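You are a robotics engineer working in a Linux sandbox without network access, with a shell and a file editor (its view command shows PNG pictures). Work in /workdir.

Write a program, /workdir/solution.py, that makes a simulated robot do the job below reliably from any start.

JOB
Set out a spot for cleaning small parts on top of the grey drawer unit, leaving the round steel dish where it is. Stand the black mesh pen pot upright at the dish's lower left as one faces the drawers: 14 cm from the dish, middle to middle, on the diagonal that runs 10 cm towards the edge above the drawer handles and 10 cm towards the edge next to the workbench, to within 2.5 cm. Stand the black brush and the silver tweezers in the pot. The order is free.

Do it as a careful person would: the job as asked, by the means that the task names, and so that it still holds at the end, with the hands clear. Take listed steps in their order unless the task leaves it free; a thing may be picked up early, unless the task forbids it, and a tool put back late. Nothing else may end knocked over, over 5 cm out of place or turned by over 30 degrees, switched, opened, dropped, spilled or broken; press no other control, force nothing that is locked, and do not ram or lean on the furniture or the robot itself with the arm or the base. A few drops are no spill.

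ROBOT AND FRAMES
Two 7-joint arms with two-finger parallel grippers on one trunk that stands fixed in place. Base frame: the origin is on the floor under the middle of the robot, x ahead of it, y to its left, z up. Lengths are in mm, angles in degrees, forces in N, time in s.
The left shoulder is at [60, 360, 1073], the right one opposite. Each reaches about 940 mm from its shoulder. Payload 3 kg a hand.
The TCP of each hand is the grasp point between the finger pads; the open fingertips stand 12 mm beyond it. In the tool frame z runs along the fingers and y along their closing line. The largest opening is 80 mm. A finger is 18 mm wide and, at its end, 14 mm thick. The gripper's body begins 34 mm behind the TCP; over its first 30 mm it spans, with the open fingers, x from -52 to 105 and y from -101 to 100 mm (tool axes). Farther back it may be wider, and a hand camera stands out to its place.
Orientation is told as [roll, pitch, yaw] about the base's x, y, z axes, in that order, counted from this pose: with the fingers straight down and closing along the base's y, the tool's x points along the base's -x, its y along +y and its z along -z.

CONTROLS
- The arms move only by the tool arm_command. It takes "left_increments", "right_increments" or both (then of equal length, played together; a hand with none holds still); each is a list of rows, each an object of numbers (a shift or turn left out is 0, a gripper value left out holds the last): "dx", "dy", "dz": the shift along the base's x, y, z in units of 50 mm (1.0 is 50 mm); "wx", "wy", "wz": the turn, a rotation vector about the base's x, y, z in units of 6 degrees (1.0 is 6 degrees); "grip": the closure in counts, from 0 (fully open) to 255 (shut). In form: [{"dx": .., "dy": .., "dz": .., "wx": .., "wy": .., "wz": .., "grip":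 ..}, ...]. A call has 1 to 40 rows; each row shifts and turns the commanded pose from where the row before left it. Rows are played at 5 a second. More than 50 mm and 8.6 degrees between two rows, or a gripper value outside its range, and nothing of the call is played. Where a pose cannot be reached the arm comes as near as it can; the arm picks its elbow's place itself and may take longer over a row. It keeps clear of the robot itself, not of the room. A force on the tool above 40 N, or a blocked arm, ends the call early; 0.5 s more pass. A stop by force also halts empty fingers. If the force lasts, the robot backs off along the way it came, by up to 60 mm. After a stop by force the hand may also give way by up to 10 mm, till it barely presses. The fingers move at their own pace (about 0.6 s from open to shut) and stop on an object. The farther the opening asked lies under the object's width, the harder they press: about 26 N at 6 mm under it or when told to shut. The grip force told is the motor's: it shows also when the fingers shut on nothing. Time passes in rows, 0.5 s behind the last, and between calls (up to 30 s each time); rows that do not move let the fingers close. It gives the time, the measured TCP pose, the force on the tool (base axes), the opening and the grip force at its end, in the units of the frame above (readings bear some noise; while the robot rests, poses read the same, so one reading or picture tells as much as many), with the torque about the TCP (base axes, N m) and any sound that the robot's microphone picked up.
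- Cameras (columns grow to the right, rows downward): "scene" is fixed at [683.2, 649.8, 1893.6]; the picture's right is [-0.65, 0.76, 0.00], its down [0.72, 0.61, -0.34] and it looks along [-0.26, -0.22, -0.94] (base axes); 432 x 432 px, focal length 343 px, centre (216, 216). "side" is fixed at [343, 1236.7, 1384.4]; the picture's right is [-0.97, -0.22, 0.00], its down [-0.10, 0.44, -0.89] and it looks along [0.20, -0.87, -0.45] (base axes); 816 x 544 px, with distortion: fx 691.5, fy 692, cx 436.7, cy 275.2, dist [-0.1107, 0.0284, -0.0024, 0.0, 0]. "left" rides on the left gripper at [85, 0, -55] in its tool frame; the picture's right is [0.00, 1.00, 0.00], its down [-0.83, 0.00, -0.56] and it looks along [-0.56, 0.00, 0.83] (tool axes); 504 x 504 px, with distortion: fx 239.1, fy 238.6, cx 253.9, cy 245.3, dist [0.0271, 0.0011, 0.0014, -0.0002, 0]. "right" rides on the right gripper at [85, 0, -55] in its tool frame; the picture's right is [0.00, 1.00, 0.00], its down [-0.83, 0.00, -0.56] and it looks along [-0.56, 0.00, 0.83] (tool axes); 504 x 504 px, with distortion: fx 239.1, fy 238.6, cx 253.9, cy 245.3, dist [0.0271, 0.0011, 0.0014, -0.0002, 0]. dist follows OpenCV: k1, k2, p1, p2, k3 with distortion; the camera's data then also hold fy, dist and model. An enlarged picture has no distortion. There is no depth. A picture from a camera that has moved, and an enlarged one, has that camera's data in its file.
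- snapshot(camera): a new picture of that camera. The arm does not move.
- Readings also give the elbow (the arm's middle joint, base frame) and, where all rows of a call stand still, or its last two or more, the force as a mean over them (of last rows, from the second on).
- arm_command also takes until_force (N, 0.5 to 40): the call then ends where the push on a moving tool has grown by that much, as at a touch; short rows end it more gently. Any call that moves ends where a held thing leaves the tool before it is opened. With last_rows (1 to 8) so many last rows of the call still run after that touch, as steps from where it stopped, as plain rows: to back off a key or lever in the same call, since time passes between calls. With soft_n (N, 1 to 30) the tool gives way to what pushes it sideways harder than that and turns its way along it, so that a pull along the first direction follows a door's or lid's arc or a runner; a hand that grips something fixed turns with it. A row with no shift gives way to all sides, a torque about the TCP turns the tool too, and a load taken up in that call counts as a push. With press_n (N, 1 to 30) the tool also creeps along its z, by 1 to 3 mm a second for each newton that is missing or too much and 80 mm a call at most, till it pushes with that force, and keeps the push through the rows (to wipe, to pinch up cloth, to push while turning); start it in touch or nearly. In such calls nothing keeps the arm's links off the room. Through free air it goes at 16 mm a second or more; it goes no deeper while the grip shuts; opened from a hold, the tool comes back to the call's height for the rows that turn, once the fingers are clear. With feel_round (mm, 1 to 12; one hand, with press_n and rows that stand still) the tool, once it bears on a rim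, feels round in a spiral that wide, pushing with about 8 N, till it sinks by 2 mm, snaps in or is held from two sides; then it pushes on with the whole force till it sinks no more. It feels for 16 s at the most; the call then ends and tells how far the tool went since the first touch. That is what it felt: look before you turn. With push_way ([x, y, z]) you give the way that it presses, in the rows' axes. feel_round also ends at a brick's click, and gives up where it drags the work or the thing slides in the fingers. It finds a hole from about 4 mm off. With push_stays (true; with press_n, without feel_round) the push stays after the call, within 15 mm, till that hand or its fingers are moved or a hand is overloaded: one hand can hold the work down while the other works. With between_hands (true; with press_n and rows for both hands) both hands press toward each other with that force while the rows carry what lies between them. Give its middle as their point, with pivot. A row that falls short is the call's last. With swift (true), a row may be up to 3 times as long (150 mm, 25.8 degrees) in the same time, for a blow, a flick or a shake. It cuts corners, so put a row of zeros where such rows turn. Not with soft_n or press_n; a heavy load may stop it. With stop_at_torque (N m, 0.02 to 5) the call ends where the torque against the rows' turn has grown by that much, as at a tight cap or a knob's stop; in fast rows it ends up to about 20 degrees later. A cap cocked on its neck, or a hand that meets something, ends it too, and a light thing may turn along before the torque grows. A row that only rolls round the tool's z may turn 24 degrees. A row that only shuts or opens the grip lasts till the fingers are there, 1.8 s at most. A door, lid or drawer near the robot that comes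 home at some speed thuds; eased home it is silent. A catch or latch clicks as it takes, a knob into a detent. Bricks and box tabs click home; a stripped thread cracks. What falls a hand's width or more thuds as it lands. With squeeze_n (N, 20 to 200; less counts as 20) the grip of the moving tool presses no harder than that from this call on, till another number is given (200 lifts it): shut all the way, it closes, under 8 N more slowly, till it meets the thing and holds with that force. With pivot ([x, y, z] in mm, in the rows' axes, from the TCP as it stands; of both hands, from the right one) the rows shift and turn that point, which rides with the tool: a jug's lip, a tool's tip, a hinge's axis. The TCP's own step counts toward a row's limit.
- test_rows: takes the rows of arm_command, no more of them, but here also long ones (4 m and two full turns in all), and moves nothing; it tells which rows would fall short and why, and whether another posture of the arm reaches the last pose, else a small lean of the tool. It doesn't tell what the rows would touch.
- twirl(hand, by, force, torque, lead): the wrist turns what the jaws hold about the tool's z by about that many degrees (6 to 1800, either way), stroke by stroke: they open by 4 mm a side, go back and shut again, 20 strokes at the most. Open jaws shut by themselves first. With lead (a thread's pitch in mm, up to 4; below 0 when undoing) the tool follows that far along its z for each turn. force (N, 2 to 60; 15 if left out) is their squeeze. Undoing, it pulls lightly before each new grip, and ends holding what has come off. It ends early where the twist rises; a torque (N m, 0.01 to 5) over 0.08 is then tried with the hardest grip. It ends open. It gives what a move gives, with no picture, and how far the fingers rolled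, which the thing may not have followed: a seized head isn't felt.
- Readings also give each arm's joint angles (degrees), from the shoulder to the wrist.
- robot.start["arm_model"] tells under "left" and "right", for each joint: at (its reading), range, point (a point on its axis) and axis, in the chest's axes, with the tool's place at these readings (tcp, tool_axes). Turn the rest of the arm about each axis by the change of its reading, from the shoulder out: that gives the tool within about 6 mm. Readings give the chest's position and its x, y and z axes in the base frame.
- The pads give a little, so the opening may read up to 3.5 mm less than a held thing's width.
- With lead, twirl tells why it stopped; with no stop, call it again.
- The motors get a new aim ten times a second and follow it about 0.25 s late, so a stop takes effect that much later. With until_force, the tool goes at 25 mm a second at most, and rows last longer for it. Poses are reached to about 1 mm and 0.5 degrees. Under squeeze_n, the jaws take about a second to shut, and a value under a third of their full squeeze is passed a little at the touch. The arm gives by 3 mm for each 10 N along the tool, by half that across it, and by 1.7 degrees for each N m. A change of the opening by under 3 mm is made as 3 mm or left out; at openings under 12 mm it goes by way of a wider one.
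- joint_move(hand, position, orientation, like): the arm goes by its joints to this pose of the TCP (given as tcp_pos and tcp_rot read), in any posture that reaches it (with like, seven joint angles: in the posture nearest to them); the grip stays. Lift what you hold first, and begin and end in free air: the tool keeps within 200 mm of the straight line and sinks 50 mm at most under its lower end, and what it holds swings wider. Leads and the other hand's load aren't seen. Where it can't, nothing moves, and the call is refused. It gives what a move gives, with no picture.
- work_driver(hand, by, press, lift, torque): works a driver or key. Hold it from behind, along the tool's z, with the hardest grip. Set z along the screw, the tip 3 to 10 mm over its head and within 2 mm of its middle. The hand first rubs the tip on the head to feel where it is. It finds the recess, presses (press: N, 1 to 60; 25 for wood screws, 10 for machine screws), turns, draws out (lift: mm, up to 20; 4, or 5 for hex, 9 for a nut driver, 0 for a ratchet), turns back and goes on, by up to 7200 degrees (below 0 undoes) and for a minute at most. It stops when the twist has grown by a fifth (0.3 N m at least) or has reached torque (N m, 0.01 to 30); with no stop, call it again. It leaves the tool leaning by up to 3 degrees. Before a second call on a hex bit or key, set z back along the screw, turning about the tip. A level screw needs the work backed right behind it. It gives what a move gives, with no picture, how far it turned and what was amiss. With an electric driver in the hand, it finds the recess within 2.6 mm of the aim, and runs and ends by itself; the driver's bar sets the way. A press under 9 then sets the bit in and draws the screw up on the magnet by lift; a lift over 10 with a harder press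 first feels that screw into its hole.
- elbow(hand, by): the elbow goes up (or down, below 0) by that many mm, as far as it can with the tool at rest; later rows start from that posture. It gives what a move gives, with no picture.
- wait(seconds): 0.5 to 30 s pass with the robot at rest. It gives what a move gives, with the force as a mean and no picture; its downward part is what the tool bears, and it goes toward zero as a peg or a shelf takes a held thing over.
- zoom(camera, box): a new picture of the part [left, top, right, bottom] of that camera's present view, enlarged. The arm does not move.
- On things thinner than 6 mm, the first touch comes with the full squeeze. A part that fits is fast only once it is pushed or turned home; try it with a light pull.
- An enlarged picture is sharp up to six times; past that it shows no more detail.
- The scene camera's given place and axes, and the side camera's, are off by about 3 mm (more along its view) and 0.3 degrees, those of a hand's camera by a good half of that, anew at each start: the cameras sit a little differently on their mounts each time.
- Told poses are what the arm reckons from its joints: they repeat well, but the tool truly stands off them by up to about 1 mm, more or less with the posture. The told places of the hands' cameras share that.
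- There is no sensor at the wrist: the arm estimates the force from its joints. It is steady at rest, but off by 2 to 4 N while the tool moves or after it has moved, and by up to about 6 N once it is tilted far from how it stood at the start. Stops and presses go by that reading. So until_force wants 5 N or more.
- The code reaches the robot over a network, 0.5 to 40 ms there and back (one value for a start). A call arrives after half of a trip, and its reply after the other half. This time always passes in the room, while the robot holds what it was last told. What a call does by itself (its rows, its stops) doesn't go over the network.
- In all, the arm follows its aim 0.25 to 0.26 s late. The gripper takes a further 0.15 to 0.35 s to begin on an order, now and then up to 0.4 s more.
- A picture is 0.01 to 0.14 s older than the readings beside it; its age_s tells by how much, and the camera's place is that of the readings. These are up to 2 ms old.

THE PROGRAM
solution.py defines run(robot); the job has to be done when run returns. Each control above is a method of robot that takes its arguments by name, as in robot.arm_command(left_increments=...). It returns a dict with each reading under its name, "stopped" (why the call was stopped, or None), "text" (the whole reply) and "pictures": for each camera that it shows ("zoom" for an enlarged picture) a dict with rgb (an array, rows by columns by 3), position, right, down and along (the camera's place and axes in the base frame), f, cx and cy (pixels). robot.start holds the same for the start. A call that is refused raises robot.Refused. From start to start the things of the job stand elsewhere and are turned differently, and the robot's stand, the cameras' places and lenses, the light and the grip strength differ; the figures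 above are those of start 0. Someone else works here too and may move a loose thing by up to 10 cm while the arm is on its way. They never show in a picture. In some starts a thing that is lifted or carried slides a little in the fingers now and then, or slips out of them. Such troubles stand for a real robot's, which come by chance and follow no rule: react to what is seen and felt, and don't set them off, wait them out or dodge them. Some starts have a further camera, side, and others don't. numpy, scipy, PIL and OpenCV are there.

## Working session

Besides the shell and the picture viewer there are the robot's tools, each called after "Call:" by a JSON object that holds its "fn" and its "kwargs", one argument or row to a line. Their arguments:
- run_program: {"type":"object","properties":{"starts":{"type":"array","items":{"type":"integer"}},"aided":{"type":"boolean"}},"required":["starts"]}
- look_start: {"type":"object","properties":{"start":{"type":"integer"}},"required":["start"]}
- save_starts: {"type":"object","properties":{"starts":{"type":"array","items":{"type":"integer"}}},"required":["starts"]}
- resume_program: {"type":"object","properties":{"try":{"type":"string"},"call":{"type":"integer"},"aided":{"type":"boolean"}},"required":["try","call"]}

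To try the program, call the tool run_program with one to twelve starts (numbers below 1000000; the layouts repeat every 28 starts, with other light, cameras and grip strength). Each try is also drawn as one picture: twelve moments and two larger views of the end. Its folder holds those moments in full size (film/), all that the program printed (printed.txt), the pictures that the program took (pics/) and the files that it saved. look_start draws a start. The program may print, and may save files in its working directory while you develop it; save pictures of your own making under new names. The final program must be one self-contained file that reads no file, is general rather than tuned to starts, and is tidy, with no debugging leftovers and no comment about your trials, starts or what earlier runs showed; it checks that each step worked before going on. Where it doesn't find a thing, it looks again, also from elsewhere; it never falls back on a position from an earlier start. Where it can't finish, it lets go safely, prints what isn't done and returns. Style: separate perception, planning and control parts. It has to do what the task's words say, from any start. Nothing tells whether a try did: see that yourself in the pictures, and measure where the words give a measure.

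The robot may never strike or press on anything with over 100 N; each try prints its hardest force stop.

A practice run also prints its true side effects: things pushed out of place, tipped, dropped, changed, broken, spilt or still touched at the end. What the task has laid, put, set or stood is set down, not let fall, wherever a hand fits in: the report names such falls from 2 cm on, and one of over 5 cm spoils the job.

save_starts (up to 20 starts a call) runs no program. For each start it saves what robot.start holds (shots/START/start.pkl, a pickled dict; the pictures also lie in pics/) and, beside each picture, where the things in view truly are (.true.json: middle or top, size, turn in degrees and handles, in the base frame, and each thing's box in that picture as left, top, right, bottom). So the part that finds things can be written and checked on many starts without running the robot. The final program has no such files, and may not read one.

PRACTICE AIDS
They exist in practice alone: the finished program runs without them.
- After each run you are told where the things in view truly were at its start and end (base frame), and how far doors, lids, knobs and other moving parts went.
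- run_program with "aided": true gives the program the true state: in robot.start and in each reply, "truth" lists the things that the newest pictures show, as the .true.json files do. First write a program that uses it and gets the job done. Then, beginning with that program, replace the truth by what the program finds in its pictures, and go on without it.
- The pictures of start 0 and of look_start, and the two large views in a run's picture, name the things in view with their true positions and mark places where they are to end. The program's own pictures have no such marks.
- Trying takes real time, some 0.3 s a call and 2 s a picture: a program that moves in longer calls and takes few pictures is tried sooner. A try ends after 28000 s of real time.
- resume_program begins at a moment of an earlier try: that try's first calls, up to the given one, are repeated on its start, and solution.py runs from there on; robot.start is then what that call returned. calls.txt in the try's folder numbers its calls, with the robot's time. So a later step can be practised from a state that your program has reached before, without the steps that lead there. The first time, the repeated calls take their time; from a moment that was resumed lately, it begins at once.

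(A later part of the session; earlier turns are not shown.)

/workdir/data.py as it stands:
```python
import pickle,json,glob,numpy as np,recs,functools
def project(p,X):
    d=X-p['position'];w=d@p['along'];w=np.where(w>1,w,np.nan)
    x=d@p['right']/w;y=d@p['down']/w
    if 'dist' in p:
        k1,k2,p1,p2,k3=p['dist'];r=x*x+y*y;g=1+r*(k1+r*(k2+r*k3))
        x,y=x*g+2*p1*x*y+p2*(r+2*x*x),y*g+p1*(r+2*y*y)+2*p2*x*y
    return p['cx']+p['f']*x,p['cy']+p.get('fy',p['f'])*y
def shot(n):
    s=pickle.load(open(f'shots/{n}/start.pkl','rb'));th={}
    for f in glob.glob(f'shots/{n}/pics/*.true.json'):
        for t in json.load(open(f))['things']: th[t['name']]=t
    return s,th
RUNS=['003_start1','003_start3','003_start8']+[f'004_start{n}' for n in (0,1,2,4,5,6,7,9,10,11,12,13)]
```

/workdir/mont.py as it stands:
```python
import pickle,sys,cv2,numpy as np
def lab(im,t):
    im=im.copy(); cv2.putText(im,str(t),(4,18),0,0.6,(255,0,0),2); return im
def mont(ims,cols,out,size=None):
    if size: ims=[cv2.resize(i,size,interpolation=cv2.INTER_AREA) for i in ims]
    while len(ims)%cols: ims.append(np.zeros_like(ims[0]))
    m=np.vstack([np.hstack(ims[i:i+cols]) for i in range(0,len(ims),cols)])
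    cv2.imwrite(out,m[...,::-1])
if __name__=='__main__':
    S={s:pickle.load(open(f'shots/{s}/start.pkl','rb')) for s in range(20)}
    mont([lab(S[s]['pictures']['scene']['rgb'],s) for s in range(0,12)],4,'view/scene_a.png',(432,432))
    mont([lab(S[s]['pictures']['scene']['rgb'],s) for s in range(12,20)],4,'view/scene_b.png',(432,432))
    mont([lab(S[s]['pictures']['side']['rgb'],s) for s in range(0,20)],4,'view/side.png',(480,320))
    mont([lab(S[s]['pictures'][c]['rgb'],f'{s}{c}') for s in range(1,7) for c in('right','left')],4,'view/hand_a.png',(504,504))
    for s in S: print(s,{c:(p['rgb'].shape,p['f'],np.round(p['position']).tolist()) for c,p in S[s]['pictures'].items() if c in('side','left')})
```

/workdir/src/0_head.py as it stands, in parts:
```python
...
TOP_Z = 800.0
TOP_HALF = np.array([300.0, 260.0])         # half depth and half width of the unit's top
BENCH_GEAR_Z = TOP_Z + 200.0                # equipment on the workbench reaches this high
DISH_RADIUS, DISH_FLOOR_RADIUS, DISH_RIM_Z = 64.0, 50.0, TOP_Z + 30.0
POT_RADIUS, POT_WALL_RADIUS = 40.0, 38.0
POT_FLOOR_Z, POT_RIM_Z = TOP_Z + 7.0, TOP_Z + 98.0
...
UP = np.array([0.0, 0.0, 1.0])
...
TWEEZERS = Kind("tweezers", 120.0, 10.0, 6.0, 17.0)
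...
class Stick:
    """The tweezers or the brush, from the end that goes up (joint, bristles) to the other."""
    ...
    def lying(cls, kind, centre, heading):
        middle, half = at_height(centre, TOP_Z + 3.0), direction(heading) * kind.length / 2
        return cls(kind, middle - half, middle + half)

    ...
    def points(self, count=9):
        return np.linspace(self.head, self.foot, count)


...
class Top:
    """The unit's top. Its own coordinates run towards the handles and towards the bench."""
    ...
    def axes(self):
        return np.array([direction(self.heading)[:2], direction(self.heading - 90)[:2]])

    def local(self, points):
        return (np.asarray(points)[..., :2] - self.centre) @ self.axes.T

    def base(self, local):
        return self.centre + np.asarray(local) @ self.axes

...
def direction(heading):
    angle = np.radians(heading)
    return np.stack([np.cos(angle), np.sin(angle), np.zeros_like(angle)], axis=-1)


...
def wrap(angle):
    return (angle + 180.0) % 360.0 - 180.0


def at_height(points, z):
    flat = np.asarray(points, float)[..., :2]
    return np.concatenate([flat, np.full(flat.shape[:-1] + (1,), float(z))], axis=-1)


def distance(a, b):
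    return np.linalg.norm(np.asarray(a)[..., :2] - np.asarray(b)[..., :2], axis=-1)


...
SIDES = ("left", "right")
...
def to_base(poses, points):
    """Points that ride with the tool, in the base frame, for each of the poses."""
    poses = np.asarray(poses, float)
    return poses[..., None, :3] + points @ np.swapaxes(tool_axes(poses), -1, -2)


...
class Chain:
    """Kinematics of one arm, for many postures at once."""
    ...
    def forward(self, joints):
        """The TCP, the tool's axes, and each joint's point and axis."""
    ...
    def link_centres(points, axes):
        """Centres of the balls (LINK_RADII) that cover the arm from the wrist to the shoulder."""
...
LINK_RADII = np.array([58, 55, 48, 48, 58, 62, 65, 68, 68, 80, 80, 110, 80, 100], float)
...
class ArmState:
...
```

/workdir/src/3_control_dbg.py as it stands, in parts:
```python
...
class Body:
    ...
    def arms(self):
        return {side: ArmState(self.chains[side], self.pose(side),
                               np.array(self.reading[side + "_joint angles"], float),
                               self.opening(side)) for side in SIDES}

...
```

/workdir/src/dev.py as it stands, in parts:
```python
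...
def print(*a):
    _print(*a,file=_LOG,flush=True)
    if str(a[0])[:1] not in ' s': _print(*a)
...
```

View /workdir/view/a.png

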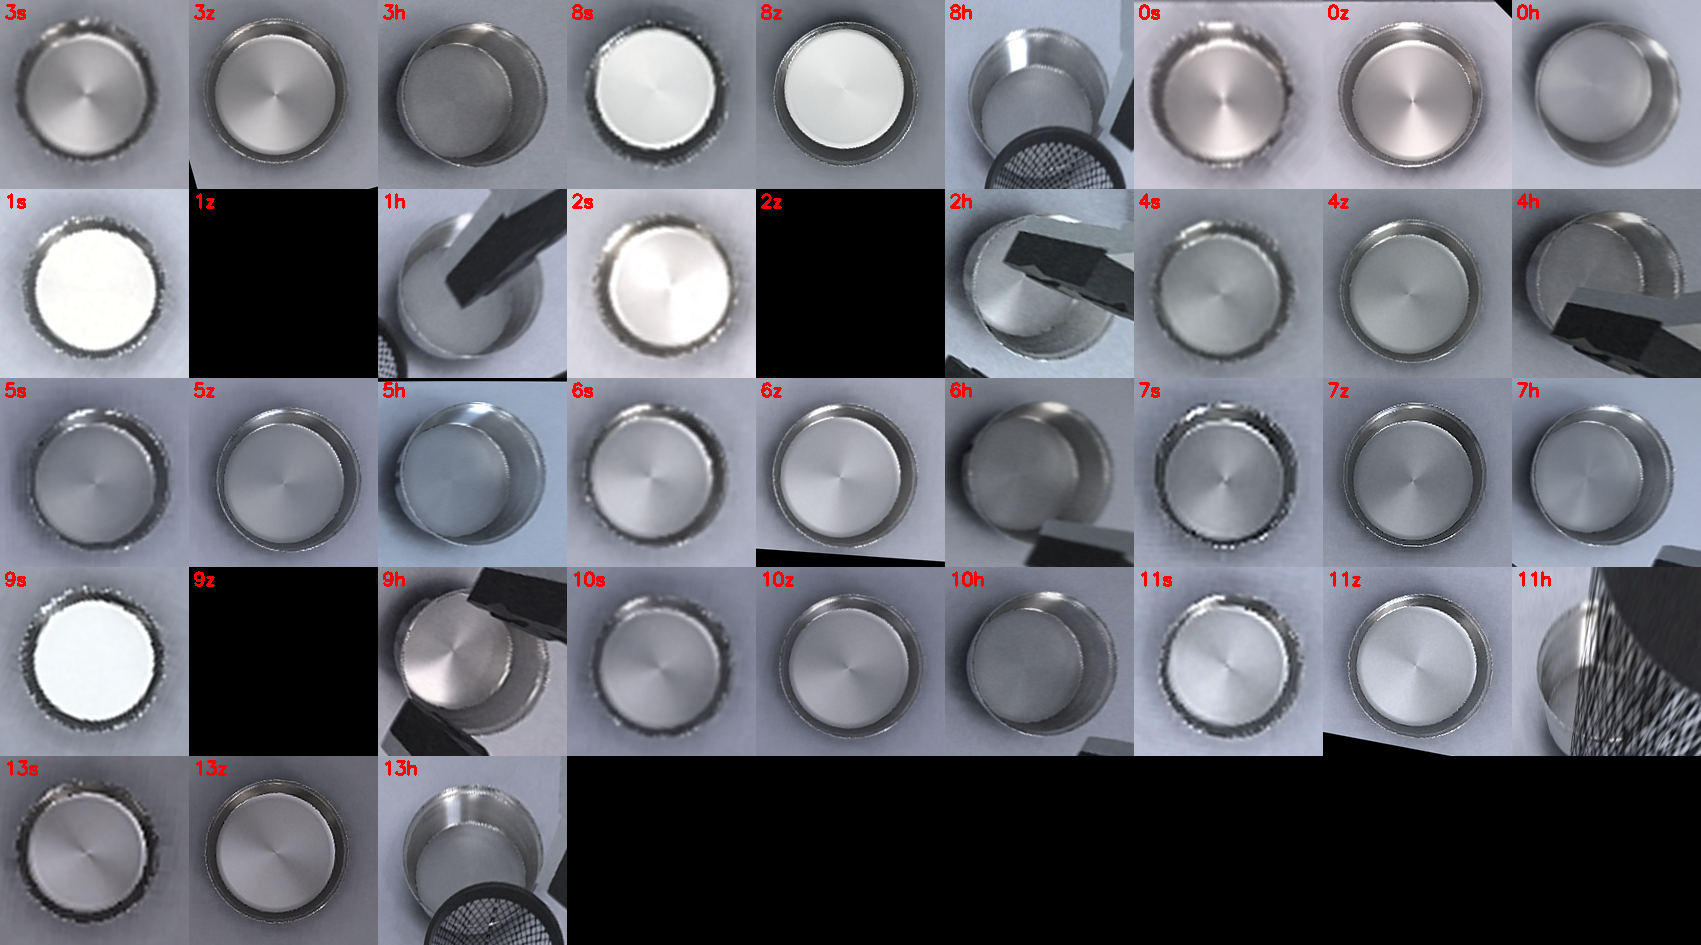

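View /workdir/view/b.png

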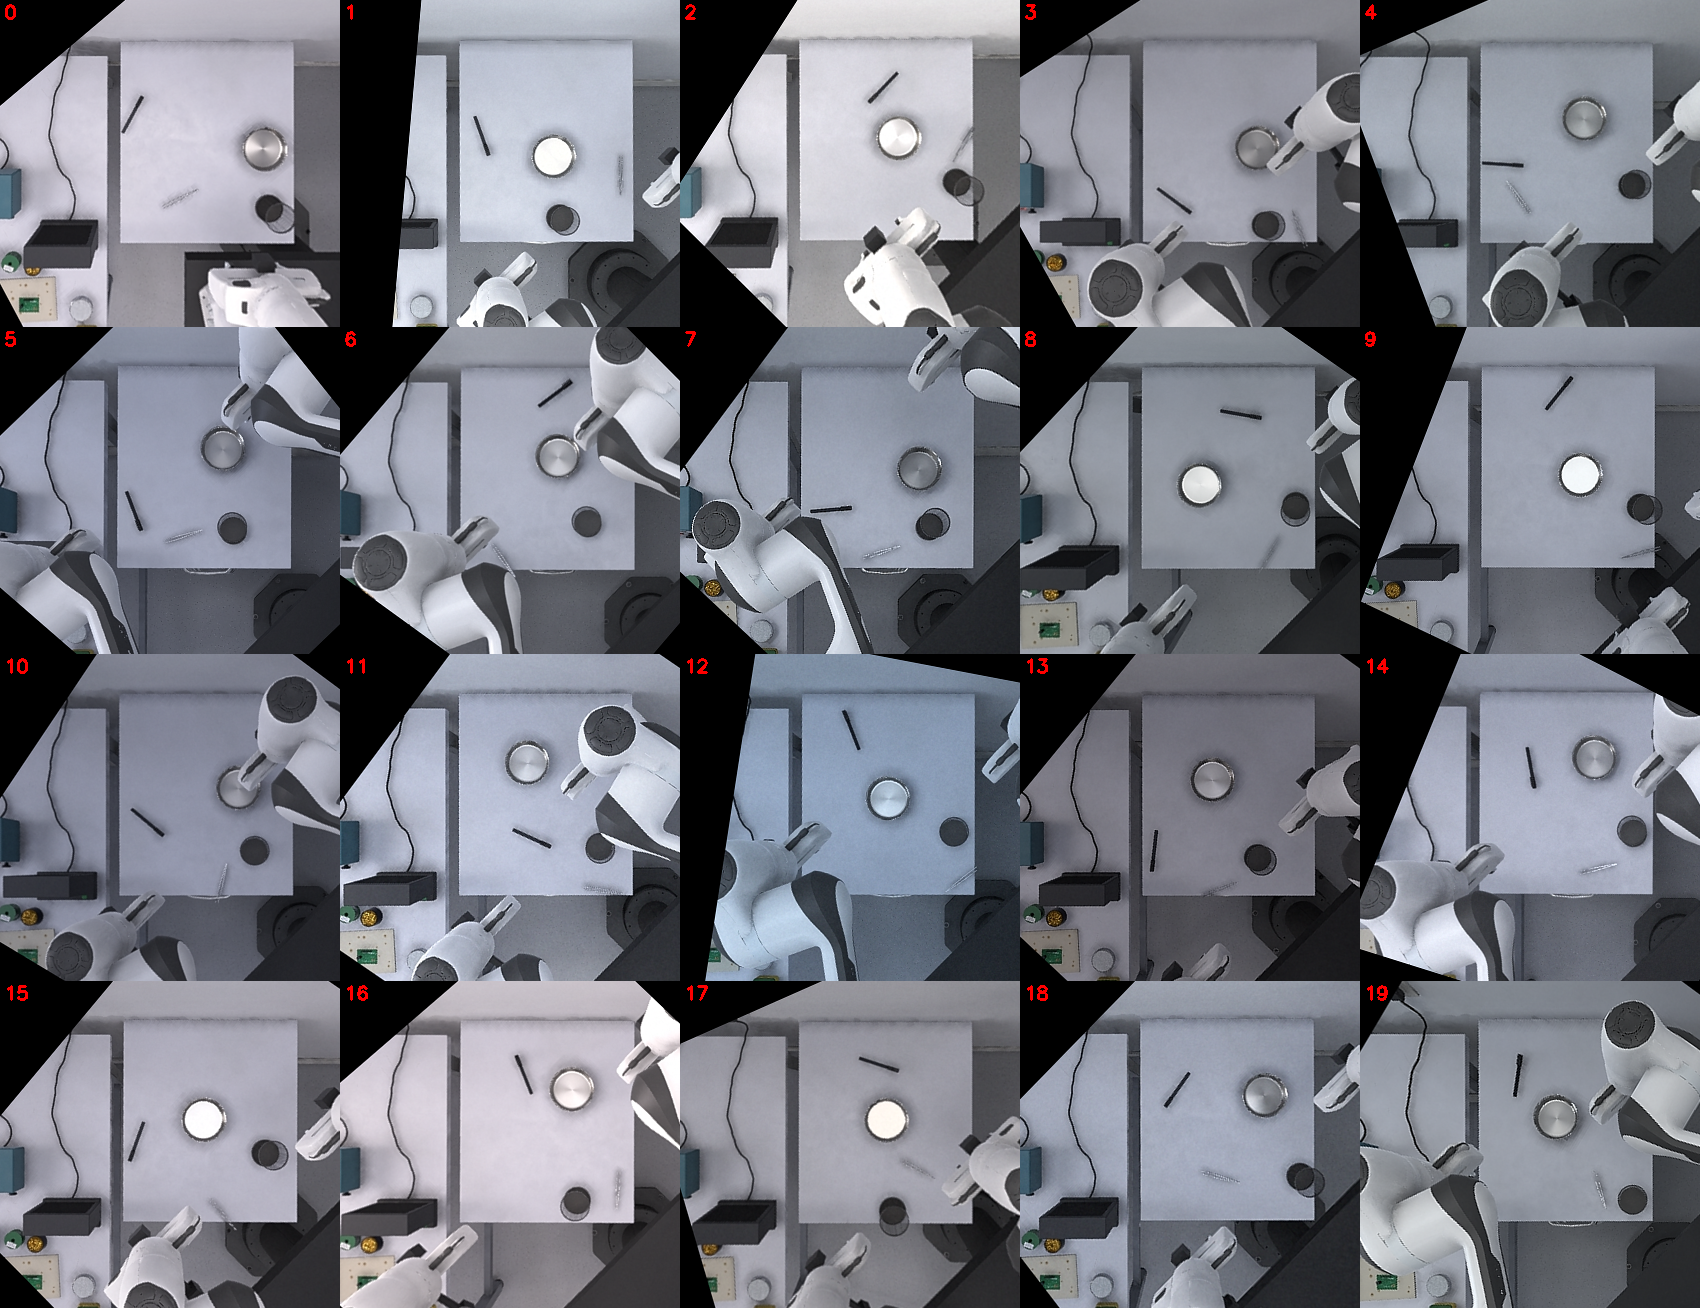

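```bash
cd /workdir && python - <<'E'
import data
print({(c,p.get('model')) for n in range(20) for c,p in data.shot(n)[0]['pictures'].items()})
for n in range(0,20,3):
    p=data.shot(n)[0]['pictures']; print({c:(p[c].get('dist'),p[c]['f'],p[c]['rgb'].shape[:2]) for c in p if c in('left','side')})
E
cat > src/1_see.py <<'E'
# ------------------------------------------------------------------------------------------
# Perception. Scores run from 0 (nothing there) to about 1 (a perfect match).
# ------------------------------------------------------------------------------------------

STICK_Z = TOP_Z + 4.0
AROUND = direction(np.arange(0.0, 360, 10))


@dataclass
class Find:
    """A thing's place as one picture shows it, and how well the picture matches."""
    thing: object
    score: float


class View:
    """One picture as the logarithm of its brightness; NaN where the robot covers it."""

    def __init__(self, picture, arms, offset=0.0):
        self.position = np.array(picture["position"], float) + offset
        self.axes = np.array([picture[axis] for axis in ("right", "down", "along")], float)
        self.focal = np.array([picture["f"], picture.get("fy", picture["f"])])
        self.middle = np.array([picture["cx"], picture["cy"]]) - 0.5
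        self.lens = picture.get("dist", np.zeros(5))
        self.light = np.log(np.asarray(picture["rgb"], np.float32).mean(axis=2) + 8)
        self.light[self.covered(arms)] = np.nan

    def project(self, points):
        x, y, depth = np.moveaxis((points - self.position) @ self.axes.T, -1, 0)
        depth = np.where(np.hypot(x, y) < 2.5 * depth, depth, np.nan)
        x, y = x / depth, y / depth
        k1, k2, p1, p2, k3 = self.lens
        r2 = x * x + y * y
        radial = 1 + r2 * (k1 + r2 * (k2 + r2 * k3))
        bent = [x * radial + 2 * p1 * x * y + p2 * (r2 + 2 * x * x),
                y * radial + p1 * (r2 + 2 * y * y) + 2 * p2 * x * y]
        return np.stack(bent, axis=-1) * self.focal + self.middle

    def covered(self, arms):
        mask = np.zeros(self.light.shape, np.uint8)
        for arm in arms.values():
            for part in arm.outlines():
                pixels = self.project(part)
                pixels = pixels[np.isfinite(pixels[:, 0])]
                if len(pixels) > 2:
                    cv2.fillConvexPoly(mask, cv2.convexHull(np.round(pixels).astype(np.int32)), 1)
        return cv2.dilate(mask, np.ones((5, 5), np.uint8)) > 0

    def sample(self, points):
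        pixels = np.nan_to_num(self.project(points), nan=-9.0)
        return ndimage.map_coordinates(self.light, [pixels[..., 1], pixels[..., 0]],
                                       order=1, cval=np.nan)


@dataclass
class Template:
    """Weighted points of a flat pattern whose x runs along its heading."""
    points: np.ndarray
    weights: np.ndarray

    @classmethod
    def contrasting(cls, strong, weak):
        weights = [np.full(len(strong), 1 / len(strong)), np.full(len(weak), -1 / len(weak))]
        return cls(np.vstack([strong, weak]), np.concatenate(weights))

    def turned(self, heading):
        return self.points @ np.array([direction(heading)[:2], direction(heading + 90)[:2]])


class Patch:
    """A square grid on a level plane, to which pictures are rectified."""

    def __init__(self, centre, half, step, z):
        self.step, self.z = step, z
        self.origin = np.asarray(centre, float)[:2] - half
        self.size = int(2 * half / step) + 1
        self.cells = self.grid(np.arange(self.size))

    def grid(self, indices):
        return self.origin + self.step * np.stack(np.meshgrid(indices, indices, indexing="ij"), -1)

    def rectify(self, view):
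        fine = view.sample(at_height(self.grid(np.arange(2 * self.size) / 2 - 0.25), self.z))
        return fine.reshape(self.size, 2, self.size, 2).mean(axis=(1, 3))

    def read(self, image, points):
        indices = np.moveaxis((points - self.origin) / self.step, -1, 0)
        return ndimage.map_coordinates(image, indices, order=1, mode="nearest")

    def match(self, feature, template, turn_step, allowed, tries=5):
        """The places [x, y, heading] where the template fits the feature image locally best."""
        soft = cv2.GaussianBlur(feature, (0, 0), 1.0)
        half = int(np.linalg.norm(template.points, axis=1).max() / self.step) + 1
        peaks = []
        for heading in np.arange(0.0, 360, turn_step):
            kernel = np.zeros((2 * half + 1, 2 * half + 1), np.float32)
            indices = np.round(template.turned(heading) / self.step).astype(int) + half
            np.add.at(kernel, tuple(indices.T), template.weights)
            response = cv2.filter2D(soft, -1, kernel, borderType=cv2.BORDER_REPLICATE)
            response = np.where(allowed(heading), response, -1)
            best = np.unravel_index(response.argmax(), response.shape)
            peaks.append((response[best], *self.cells[best], heading))
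        feature = cv2.GaussianBlur(feature, (0, 0), 0.5)

        def misfit(place):
            return -self.read(feature, place[:2] + template.turned(place[2])) @ template.weights

        spread = np.vstack([np.zeros(3), np.diag([2 * self.step, 2 * self.step, turn_step / 2])])
        fits = [optimize.minimize(misfit, peak[1:], method="Nelder-Mead",
                                  options={"initial_simplex": peak[1:] + spread, "xatol": 0.05})
                for peak in np.array(sorted(peaks, reverse=True)[:tries])]
        return [Find(fit.x, -fit.fun) for fit in sorted(fits, key=lambda fit: fit.fun)]


def filled(image, value):
    return np.where(np.isnan(image), value, image).astype(np.float32)


def mirrored(xs, ys):
    xs, ys = np.broadcast_arrays(xs, ys)
    return np.vstack([np.column_stack([xs, side * ys]) for side in (-1, 1)])


def disc(diameter):
    return cv2.getStructuringElement(cv2.MORPH_ELLIPSE, (diameter, diameter))


# -- the unit's top and the bench ----------------------------------------------------------

def top_outline(margin):
    """Points along the three edges of the top that stand out against the floor."""
    depth, width = TOP_HALF
    across = np.arange(5.0, width - 10, 10)
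    return np.vstack([mirrored(np.arange(10 - depth, depth - 5, 10), width + margin),
                      mirrored(depth + margin, across)])


def find_top(views):
    """The top is brighter than what lies beyond its front and sides; its back meets the wall."""
    patch = Patch((550.0, 0.0), 950.0, 5.0, TOP_Z)
    total, count = np.zeros((2, patch.size, patch.size), np.float32)
    for view in views:
        light = patch.rectify(view)
        seen = np.isfinite(light).astype(np.float32)
        near = [cv2.GaussianBlur(image, (0, 0), 3.0) for image in (filled(light, 0), seen)]
        total += np.clip(filled(light - near[0] / np.maximum(near[1], 1e-3), 0) / 0.12, -0.5, 0.5)
        count += seen
    template = Template.contrasting(top_outline(-7.0), top_outline(7.0))
    best = patch.match(total / np.maximum(count, 1), template, 2.0,
                       lambda heading: patch.cells @ direction(heading)[:2] < TOP_HALF[0] / 2)[0]
    return Find(Top(best.thing[:2], best.thing[2]), best.score)


def map_gear(view, top):
    """The distance from equipment on the bench: wherever no bare bench is seen, cables apart."""
    patch = Patch((0.0, 0.0), 900.0, 6.0, TOP_Z)
    light = view.sample(at_height(top.base(patch.cells), TOP_Z))
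    front, left = np.moveaxis(patch.cells, -1, 0)
    level = np.nanmedian(light[(np.abs(patch.cells) < TOP_HALF).all(axis=-1)])
    taken = (left > TOP_HALF[1] + 55) & (front < TOP_HALF[0] + 200) & ~(light > level - 0.35)
    taken = ndimage.binary_opening(taken, disc(7))
    distances = patch.step * (ndimage.distance_transform_edt(~taken)
                              - ndimage.distance_transform_edt(taken))
    return lambda local: patch.read(distances, local)


# -- the round things ----------------------------------------------------------------------

def ring_contrast(view, centres, bright, dark, full):
    """For each centre and bearing: how much brighter one circle (radius, z) is than another."""
    light = [view.sample(at_height(centres, 0)[:, None] + radius * AROUND + np.multiply.outer(z, UP))
             for radius, z in (bright, dark)]
    return np.clip((light[0] - light[1]) / full, -0.3, 1)


def pot_contrast(view, centres, blur):
    """The pot's foot and rim, each darker than what is seen just outside it."""
    facing = (view.position[:2] - centres) @ AROUND[:, :2].T > POT_RADIUS
    foot_z, rim_z = np.where(facing, TOP_Z, POT_FLOOR_Z), POT_RIM_Z - 2
    return np.hstack([
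        ring_contrast(view, centres, (POT_RADIUS + blur, foot_z), (POT_RADIUS - blur, foot_z), 0.45),
        ring_contrast(view, centres, (POT_RADIUS + blur + 1, rim_z), (POT_RADIUS - 1.5, rim_z), 0.45)])


def dish_contrast(view, centres, blur):
    """The dish's wall, darker than its floor and than the top beside its rim."""
    return np.hstack([
        ring_contrast(view, centres, (DISH_FLOOR_RADIUS - blur, TOP_Z + 2),
                      (DISH_FLOOR_RADIUS + blur, TOP_Z + 4), 0.3),
        ring_contrast(view, centres, (DISH_RADIUS + blur, DISH_RIM_Z),
                      (DISH_RADIUS - blur, DISH_RIM_Z), 0.3)])


def find_round(view, contrast, top, near, reach, least_seen=0.7):
    """The middle of a round thing, searched from coarse to fine."""
    for step, blur in ((5.0, 4.0), (1.0, 2.5)):
        centres = Patch(near, reach, step, TOP_Z).cells.reshape(-1, 2)
        values = contrast(view, centres, blur)
        seen = np.maximum(np.isfinite(values).sum(axis=1), least_seen * values.shape[1])
        scores = np.where(top.inset(centres) > 0, np.nansum(values, axis=1) / seen, 0)
        best = scores >= scores.max() - 0.02 * (step == 1)
        near, reach = centres[best].mean(axis=0), 7.0
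    return Find(near, scores.max())


# -- the sticks ----------------------------------------------------------------------------

def tweezers_template():
    """Two bright blades that part from the joint and then run side by side."""
    xs = np.arange(-60.0, 61, 2)
    gap = np.interp(xs, [-61, 12, 61], [0.5, 4.4, 4.0])
    beyond = np.arange(64.0, 74, 2)
    return Template.contrasting(mirrored(xs, gap), np.vstack([
        mirrored(xs, gap + 3), mirrored(xs[gap > 3], 0.5), mirrored(-beyond, 0.5), mirrored(beyond, 4)]))


def brush_template():
    """A dark bar."""
    xs, beyond = np.arange(-61.0, 62, 2), np.array([-70.0, -67, -64.5, 64.5, 67, 70])
    return Template.contrasting(np.vstack([mirrored(xs, y) for y in (1.5, 4)]), np.vstack(
        [mirrored(xs, y) for y in (8, 11)] + [mirrored(beyond, y) for y in (1, 2.5, 4)]))


def find_stick(view, kind, top, near, reach):
    """The tweezers or the brush, lying with its middle within reach of a point."""
    patch = Patch(near, reach + 80, 1.0, STICK_Z)
    light, inset = patch.rectify(view), top.inset(patch.cells)
    seen = np.isfinite(light)
    if not seen.any():
        return Find(None, 0.0)
    light = filled(light, np.nanmedian(light))
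    allowed = (inset > 0) & (np.abs(patch.cells - near).max(axis=-1) <= reach)
    if kind is TWEEZERS:
        ridges = np.clip(cv2.morphologyEx(light, cv2.MORPH_TOPHAT, disc(5)) / 0.14, 0, 1)
        feature = np.where(seen, ridges, 0.2).astype(np.float32)
        best = patch.match(feature, tweezers_template(), 3.0, lambda _: allowed, tries=10)[0]
        return Find(Stick.lying(kind, best.thing[:2], best.thing[2]), best.score)
    dark = np.clip(cv2.morphologyEx(light, cv2.MORPH_BLACKHAT, disc(27)) / 0.6, 0, 1)
    known = seen & (inset > 0)
    best = patch.match(np.where(known, dark, 0.5).astype(np.float32), brush_template(), 6.0,
                       lambda _: allowed)[0]
    stick = Stick.lying(kind, best.thing[:2], best.thing[2])
    if head_evidence(patch, np.where(known, dark, np.nan), stick) < 0:
        stick = Stick(kind, stick.foot, stick.head)
    return Find(stick, best.score)


def head_evidence(patch, dark, brush):
    """Above 0 if the brush is wider at its supposed head than at its other end."""
    across = np.arange(-15.0, 16)[:, None] * direction(brush.heading + 90)[:2]
    profiles = patch.read(dark, brush.points(43)[:, None, :2] + across)
    widths = np.clip(2.5 * profiles - 1, 0, 1).sum(axis=1)
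    widths = np.nan_to_num(widths - np.median(widths[15:28]) - 1.0)
    return widths[2:10].sum() - widths[-10:-2].sum()


def find_potted(view, kind, pot):
    """A stick that stands in the pot: a line brighter (tweezers) or darker (brush) than its sides."""
    feet = at_height(Patch((0, 0), 32.0, 4.0, 0).cells.reshape(-1, 2), POT_FLOOR_Z)
    feet = feet[distance(feet, (0, 0)) < 34]
    rests = at_height(direction(np.arange(0.0, 360, 4)) * 34, POT_RIM_Z)
    feet, rests = np.repeat(feet, len(rests), axis=0), np.tile(rests, (len(feet), 1))
    shafts = np.linspace(feet, rests, 16, axis=1)[:, 2:] + at_height(pot, 0)
    across = np.cross(rests - feet, shafts[:, 7] - view.position)
    across = across[:, None] / np.linalg.norm(across, axis=1)[:, None, None]
    if kind is TWEEZERS:
        sign, offsets = 1, np.linspace(4.2, 1.0, shafts.shape[1])[:, None]
    else:
        sign, offsets = -1, np.full((shafts.shape[1], 1), 2.5)
    scores = []
    for side in (-1, 1):
        on, off = (view.sample(shafts + side * across * out) for out in (offsets, offsets + 5))
        scores.append(np.clip(np.nan_to_num(sign * (on - off)) / 0.2, -0.5, 1).mean(axis=1))
    scores = np.min(scores, axis=0)
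    foot, rest = feet[scores.argmax()], rests[scores.argmax()]
    head = foot + kind.length * (rest - foot) / np.linalg.norm(rest - foot)
    return Find(Stick(kind, head, foot), scores.max())


E
python - <<'E'
s=open('/workdir/src/0_head.py').read()
s=s.replace('DISH_RADIUS, DISH_FLOOR_RADIUS, DISH_RIM_Z = 64.0, 50.0,','DISH_RADIUS, DISH_FLOOR_RADIUS, DISH_RIM_Z = 64.0, 54.0,')
s=s.rstrip('\n')+'''

    def outlines(self):
        """Sets of points in the base frame whose hulls cover the arm in a picture."""
        links = Chain.link_centres(*self.chain.forward(self.joints[None])[2:])[0]
        spokes = np.array([p for p in product((-1, 0, 1), repeat=3) if any(p)], float)
        spokes /= np.linalg.norm(spokes, axis=1, keepdims=True)
        balls = links[:, None] + (LINK_RADII + 8)[:, None, None] * spokes
        half = self.opening / 2
        boxes = [((-32, 32), (-105, 105), (-130, -36)), ((-58, 58), (-58, 58), (-270, -100))]
        for side in (-1, 1):
            boxes += [((-10, 10), (side * half, side * (half + 15)), (-12, 13)),
                      ((-11, 11), (side * (half + 6), side * (half + 34)), (-40, -10))]
        parts = [to_base(self.pose, np.array(list(product(*(np.linspace(*span, 5) for span in box)))))
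                 for box in boxes]
        return parts + [np.vstack(pair) for pair in zip(balls, balls[1:])]


'''
open('/workdir/src/0_head.py','w').write(s)
E
cat > ev.py <<'E'
import numpy as np,recs,data,sys,time,cv2
from scipy.spatial.transform import Rotation
exec(open('src/0_head.py').read()+open('src/1_see.py').read())
def arms_of(start,r):
    out={}
    for s in SIDES:
        ch=Chain(start['arm_model'][s],start['chest position'],start['chest axes'])
        pose=np.array([*r[s+'_tcp_pos'],*Rotation.from_euler('xyz',r[s+'_tcp_rot'],degrees=True).as_euler('ZXY',degrees=True)])
        out[s]=ArmState(ch,pose,np.array(r[s+'_joint angles'],float),r[s+'_opening'])
    return out
def truetop(T):
    u=T['top of the drawer unit'];return Top(np.array(u['top'][:2]),u['yaw'])
E
cat > t7.py <<'E'
from ev import *
from mont import mont,lab
A=[];B=[]
for n in range(20):
    s,T=data.shot(n);arms=arms_of(s,s);t0=time.time()
    V={c:View(p,arms) for c,p in s['pictures'].items()};tt=truetop(T);o=f'{n}:'
    for vs in (list(V.values()),[V['scene']],[V['left'],V['right']]):
        f=find_top(vs);o+=f'  {f.score:.2f} {np.round(tt.local(f.thing.centre),0)} {wrap(f.thing.heading-tt.heading):.1f}'
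    print(o,f'{time.time()-t0:.1f}s')
    if n in(0,3,5,7):
        for c in('scene','left','right'):
            im=s['pictures'][c]['rgb'].copy();im[np.isnan(V[c].light),1]//=2;A.append(cv2.resize(im,(400,400)))
mont(A,6,'view/a.png')
E
python t7.py
```

```text
{('scene', None), ('left', 'radial'), ('right', 'radial'), ('side', 'radial')}
{'left': (array([ 0.0271,  0.0011,  0.0014, -0.0002,  0.    ]), 239.1, (504, 504)), 'side': (array([-0.1107,  0.0284, -0.0024,  0.    ,  0.    ]), 691.5, (544, 816))}
{'left': (array([ 0.0271,  0.0011,  0.0014, -0.0002,  0.    ]), 239.1, (504, 504)), 'side': (array([-0.1107,  0.0284, -0.0024,  0.    ,  0.    ]), 666.0, (544, 816))}
{'left': (array([ 0.0271,  0.0011,  0.0014, -0.0002,  0.    ]), 239.1, (504, 504)), 'side': (array([-0.1107,  0.0284, -0.0024,  0.    ,  0.    ]), 695.5, (544, 816))}
{'left': (array([ 0.0271,  0.0011,  0.0014, -0.0002,  0.    ]), 239.1, (504, 504)), 'side': (array([-0.1107,  0.0284, -0.0024,  0.    ,  0.    ]), 662.5, (544, 816))}
{'left': (array([ 0.0271,  0.0011,  0.0014, -0.0002,  0.    ]), 239.1, (504, 504)), 'side': (array([-0.1107,  0.0284, -0.0024,  0.    ,  0.    ]), 693.4, (544, 816))}
{'left': (array([ 0.0271,  0.0011,  0.0014, -0.0002,  0.    ]), 239.1, (504, 504)), 'side': (array([-0.1107,  0.0284, -0.0024,  0.    ,  0.    ]), 680.9, (544, 816))}
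{'left': (array([ 0.0271,  0.0011,  0.0014, -0.0002,  0.    ]), 239.1, (504, 504)), 'side': (array([-0.1107,  0.0284, -0.0024,  0.    ,  0.    ]), 684.0, (544, 816))}
0:  0.75 [2. 2.] -0.0  0.93 [8. 2.] -0.0  0.81 [-2. -2.] -0.0 3.4s
1:  0.78 [2. 1.] 0.0  0.93 [5. 2.] 0.0  0.81 [1. 0.] -0.0 3.5s
2:  0.81 [-2.  1.] 0.0  0.76 [-1.  2.] 0.2  0.82 [-1.  2.] 0.1 3.3s
3:  0.70 [-0. -3.] 0.2  0.60 [ 5. -9.] 0.1  0.76 [ 1. -0.] 0.3 3.3s
4:  0.73 [2. 2.] 0.1  0.67 [9. 1.] -0.1  0.82 [ 3. -0.] -0.1 3.2s
5:  0.82 [1. 3.] -0.4  0.80 [1. 9.] -0.1  0.65 [2. 0.] 0.3 3.2s
6:  0.87 [2. 1.] -0.0  0.54 [ 5. -1.] -0.4  0.78 [-3.  1.] 0.5 3.4s
7:  0.83 [-1. -1.] -0.2  0.71 [-0. -1.] -0.4  0.57 [3. 0.] 0.2 3.6s
8:  0.83 [ 2. -0.] 0.2  0.75 [ 4. -4.] -0.1  0.79 [1. 0.] 0.3 3.5s
9:  0.80 [ 2. -3.] 0.1  0.92 [ 1. -3.] -0.2  0.85 [ 4. -3.] 0.1 3.6s
10:  0.80 [1. 1.] 0.3  0.58 [1. 4.] 0.1  0.76 [ 5. -0.] 0.3 3.5s
11:  0.83 [2. 1.] 0.1  0.61 [2. 5.] 0.0  0.78 [4. 1.] 0.3 3.4s
12:  0.80 [2. 0.] -0.1  0.67 [ 2. -3.] -0.0  0.78 [ 1. -1.] -0.1 3.3s
13:  0.76 [2. 1.] 0.1  0.79 [ 4. -4.] 0.1  0.78 [6. 2.] 0.2 3.3s
14:  0.83 [-2.  1.] 0.1  0.60 [-3.  2.] -0.1  0.96 [ 0. -1.] 0.1 3.2s
15:  0.63 [ 3. -2.] 0.1  0.74 [ 1. -9.] -0.3  0.78 [-5.  2.] 0.2 3.5s
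16:  0.91 [5. 0.] -0.1  0.73 [4. 1.] -0.2  0.70 [-0.  1.] 0.1 3.5s
17:  0.81 [3. 5.] -0.1  0.70 [5. 6.] -0.1  0.74 [-1.  2.] -0.1 3.3s
18:  0.76 [-4. -2.] 0.3  0.83 [-3. -1.] 0.2  0.69 [3. 0.] 0.1 3.2s
19:  0.86 [-1.  3.] 0.2  0.57 [-2.  5.] 0.2  0.79 [-2.  2.] 0.4 3.4s
```

View /workdir/view/a.png

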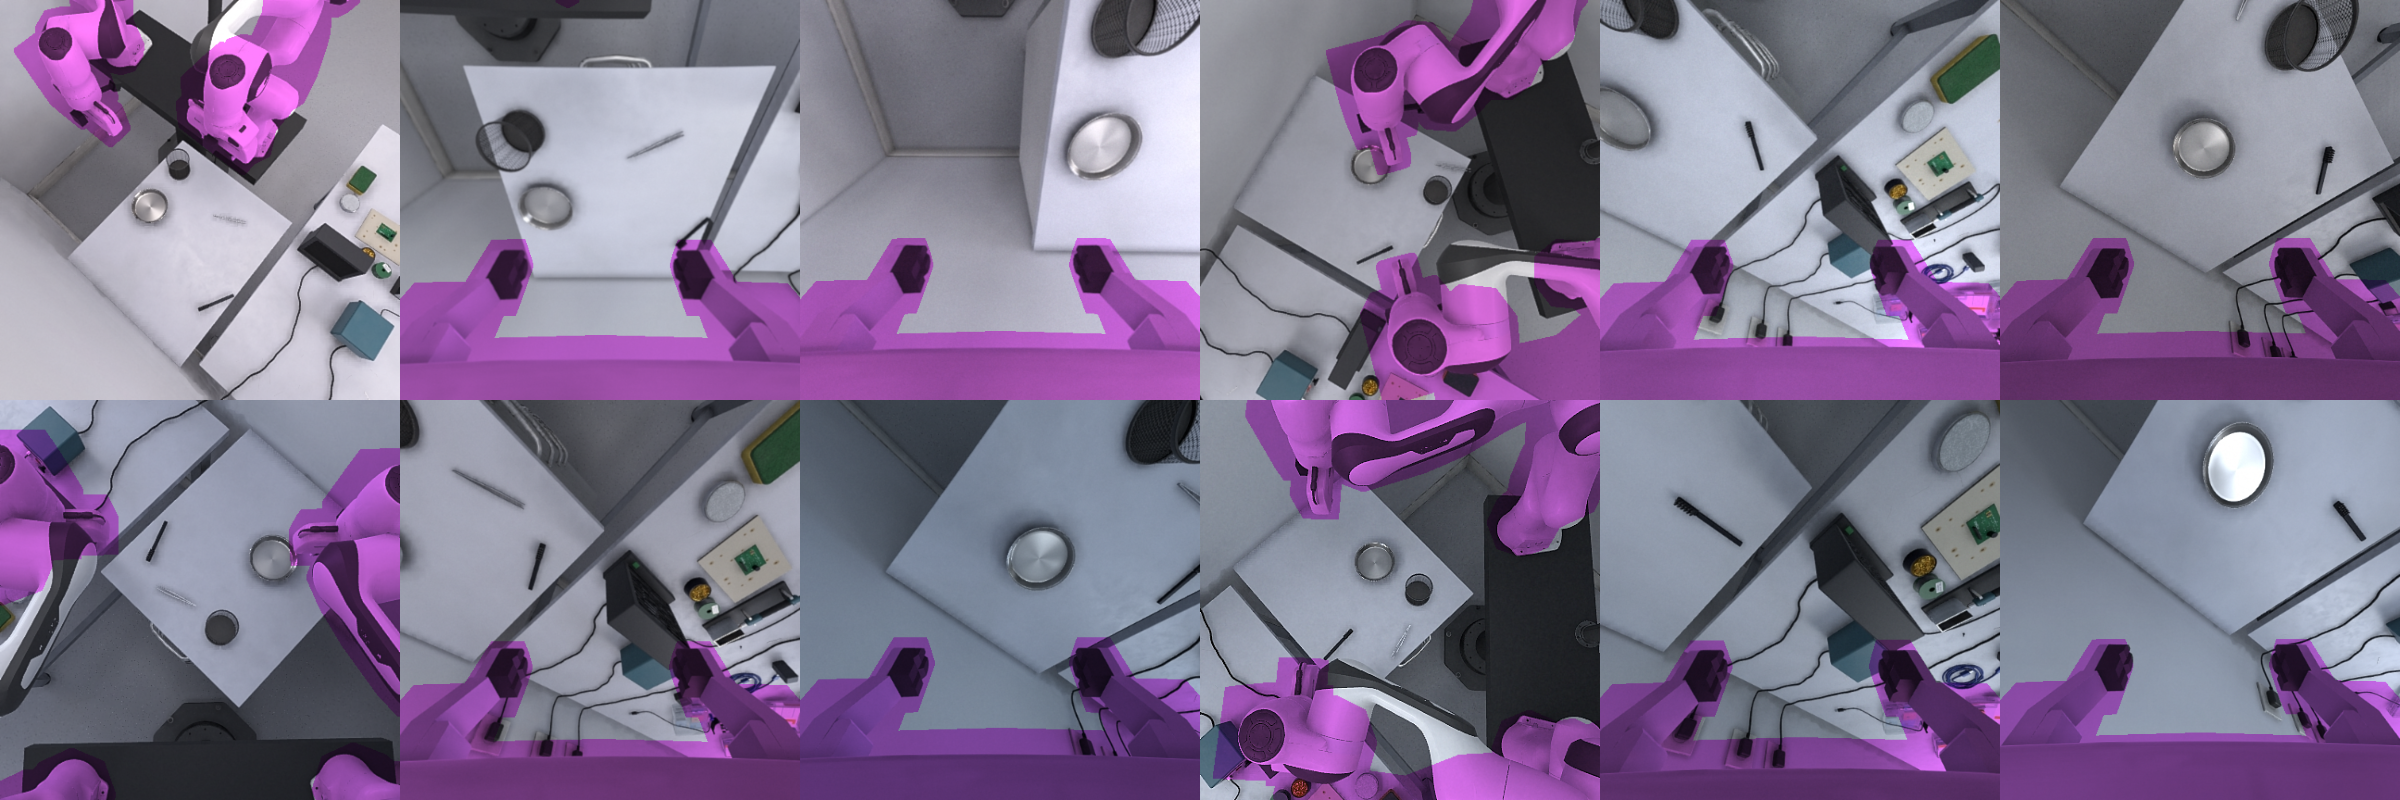

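```bash
cd /workdir && cat > t8.py <<'E'
from ev import *
from mont import mont,lab
A=[]
for n,c in ((5,'scene'),(7,'scene'),(0,'scene'),(0,'side'),(5,'side'),(3,'side')):
    s,T=data.shot(n);arms=arms_of(s,s);p=s['pictures'][c];V=View(p,arms);k=640/p['rgb'].shape[1];im=cv2.resize(p['rgb'],None,fx=k,fy=k)
    for a in arms.values():
        for i,b in enumerate(a.balls()[:12]):
            u=V.project(b[:3]);d=(b[:3]-V.position)@V.axes[2]
            if np.isfinite(u).all(): cv2.circle(im,tuple((u*k).astype(int)),int(k*V.focal[0]*b[3]/d),(255,0,0) if i in(1,2,3) else (0,200,0),1)
    A.append(im)
cv2.imwrite('view/a.png',np.vstack([np.hstack(A[:3]),np.hstack(A[3:])])[...,::-1])
s,T=data.shot(0)
for sd in SIDES: print(sd,s['arm_model'][sd])
E
python t8.py
```

```text
left {'at': [-5.9, -55.56, -3.53, 154.69, -2.94, 80.83, -7.47], 'range': [[-164.0, 164.0], [-99.0, 99.0], [-164.0, 164.0], [6.0, 174.0], [-164.0, 164.0], [-33.0, 179.0], [-209.0, 119.0]], 'point': [[60.0, 360.0, 0.0], [60.0, 360.0, 0.0], [-199.2, 333.2, 178.7], [-153.4, 343.1, 246.6], [235.0, 398.0, 266.8], [235.0, 398.0, 266.8], [322.2, 409.3, 159.8]], 'axis': [[0.0, 0.0, -1.0], [-0.1027, 0.9947, 0.0], [0.8203, 0.0847, -0.5656], [-0.1372, 0.9892, -0.0508], [-0.9789, -0.1276, 0.1594], [-0.1293, 0.9916, -0.0002], [0.0, 0.0002, 1.0]], 'slides': [False, False, False, False, False, False, False], 'tcp': [322.2, 409.3, 59.8], 'tool_axes': [[-1.0, 0.0008, 0.0], [0.0008, 1.0, -0.0002], [0.0, -0.0002, -1.0]]}
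right {'at': [42.34, 9.64, 5.0, 99.84, -0.89, 70.56, 47.59], 'range': [[-164.0, 164.0], [-99.0, 99.0], [-164.0, 164.0], [6.0, 174.0], [-164.0, 164.0], [-33.0, 179.0], [-209.0, 119.0]], 'point': [[60.0, -360.0, 0.0], [60.0, -360.0, 0.0], [99.1, -324.4, 311.5], [154.2, -264.5, 297.8], [418.0, 22.2, 247.8], [418.0, 22.2, 247.8], [477.3, 87.1, 140.8]], 'axis': [[0.0, 0.0, 1.0], [-0.6736, 0.7391, 0.0], [0.1238, 0.1128, 0.9859], [-0.7345, 0.6785, 0.0146], [0.6363, 0.696, -0.3328], [-0.7381, 0.6747, -0.0001], [0.0001, -0.0001, -1.0]], 'slides': [False, False, False, False, False, False, False], 'tcp': [477.3, 87.1, 40.8], 'tool_axes': [[-1.0, 0.0003, -0.0001], [0.0003, 1.0, -0.0001], [0.0001, -0.0001, -1.0]]}
```

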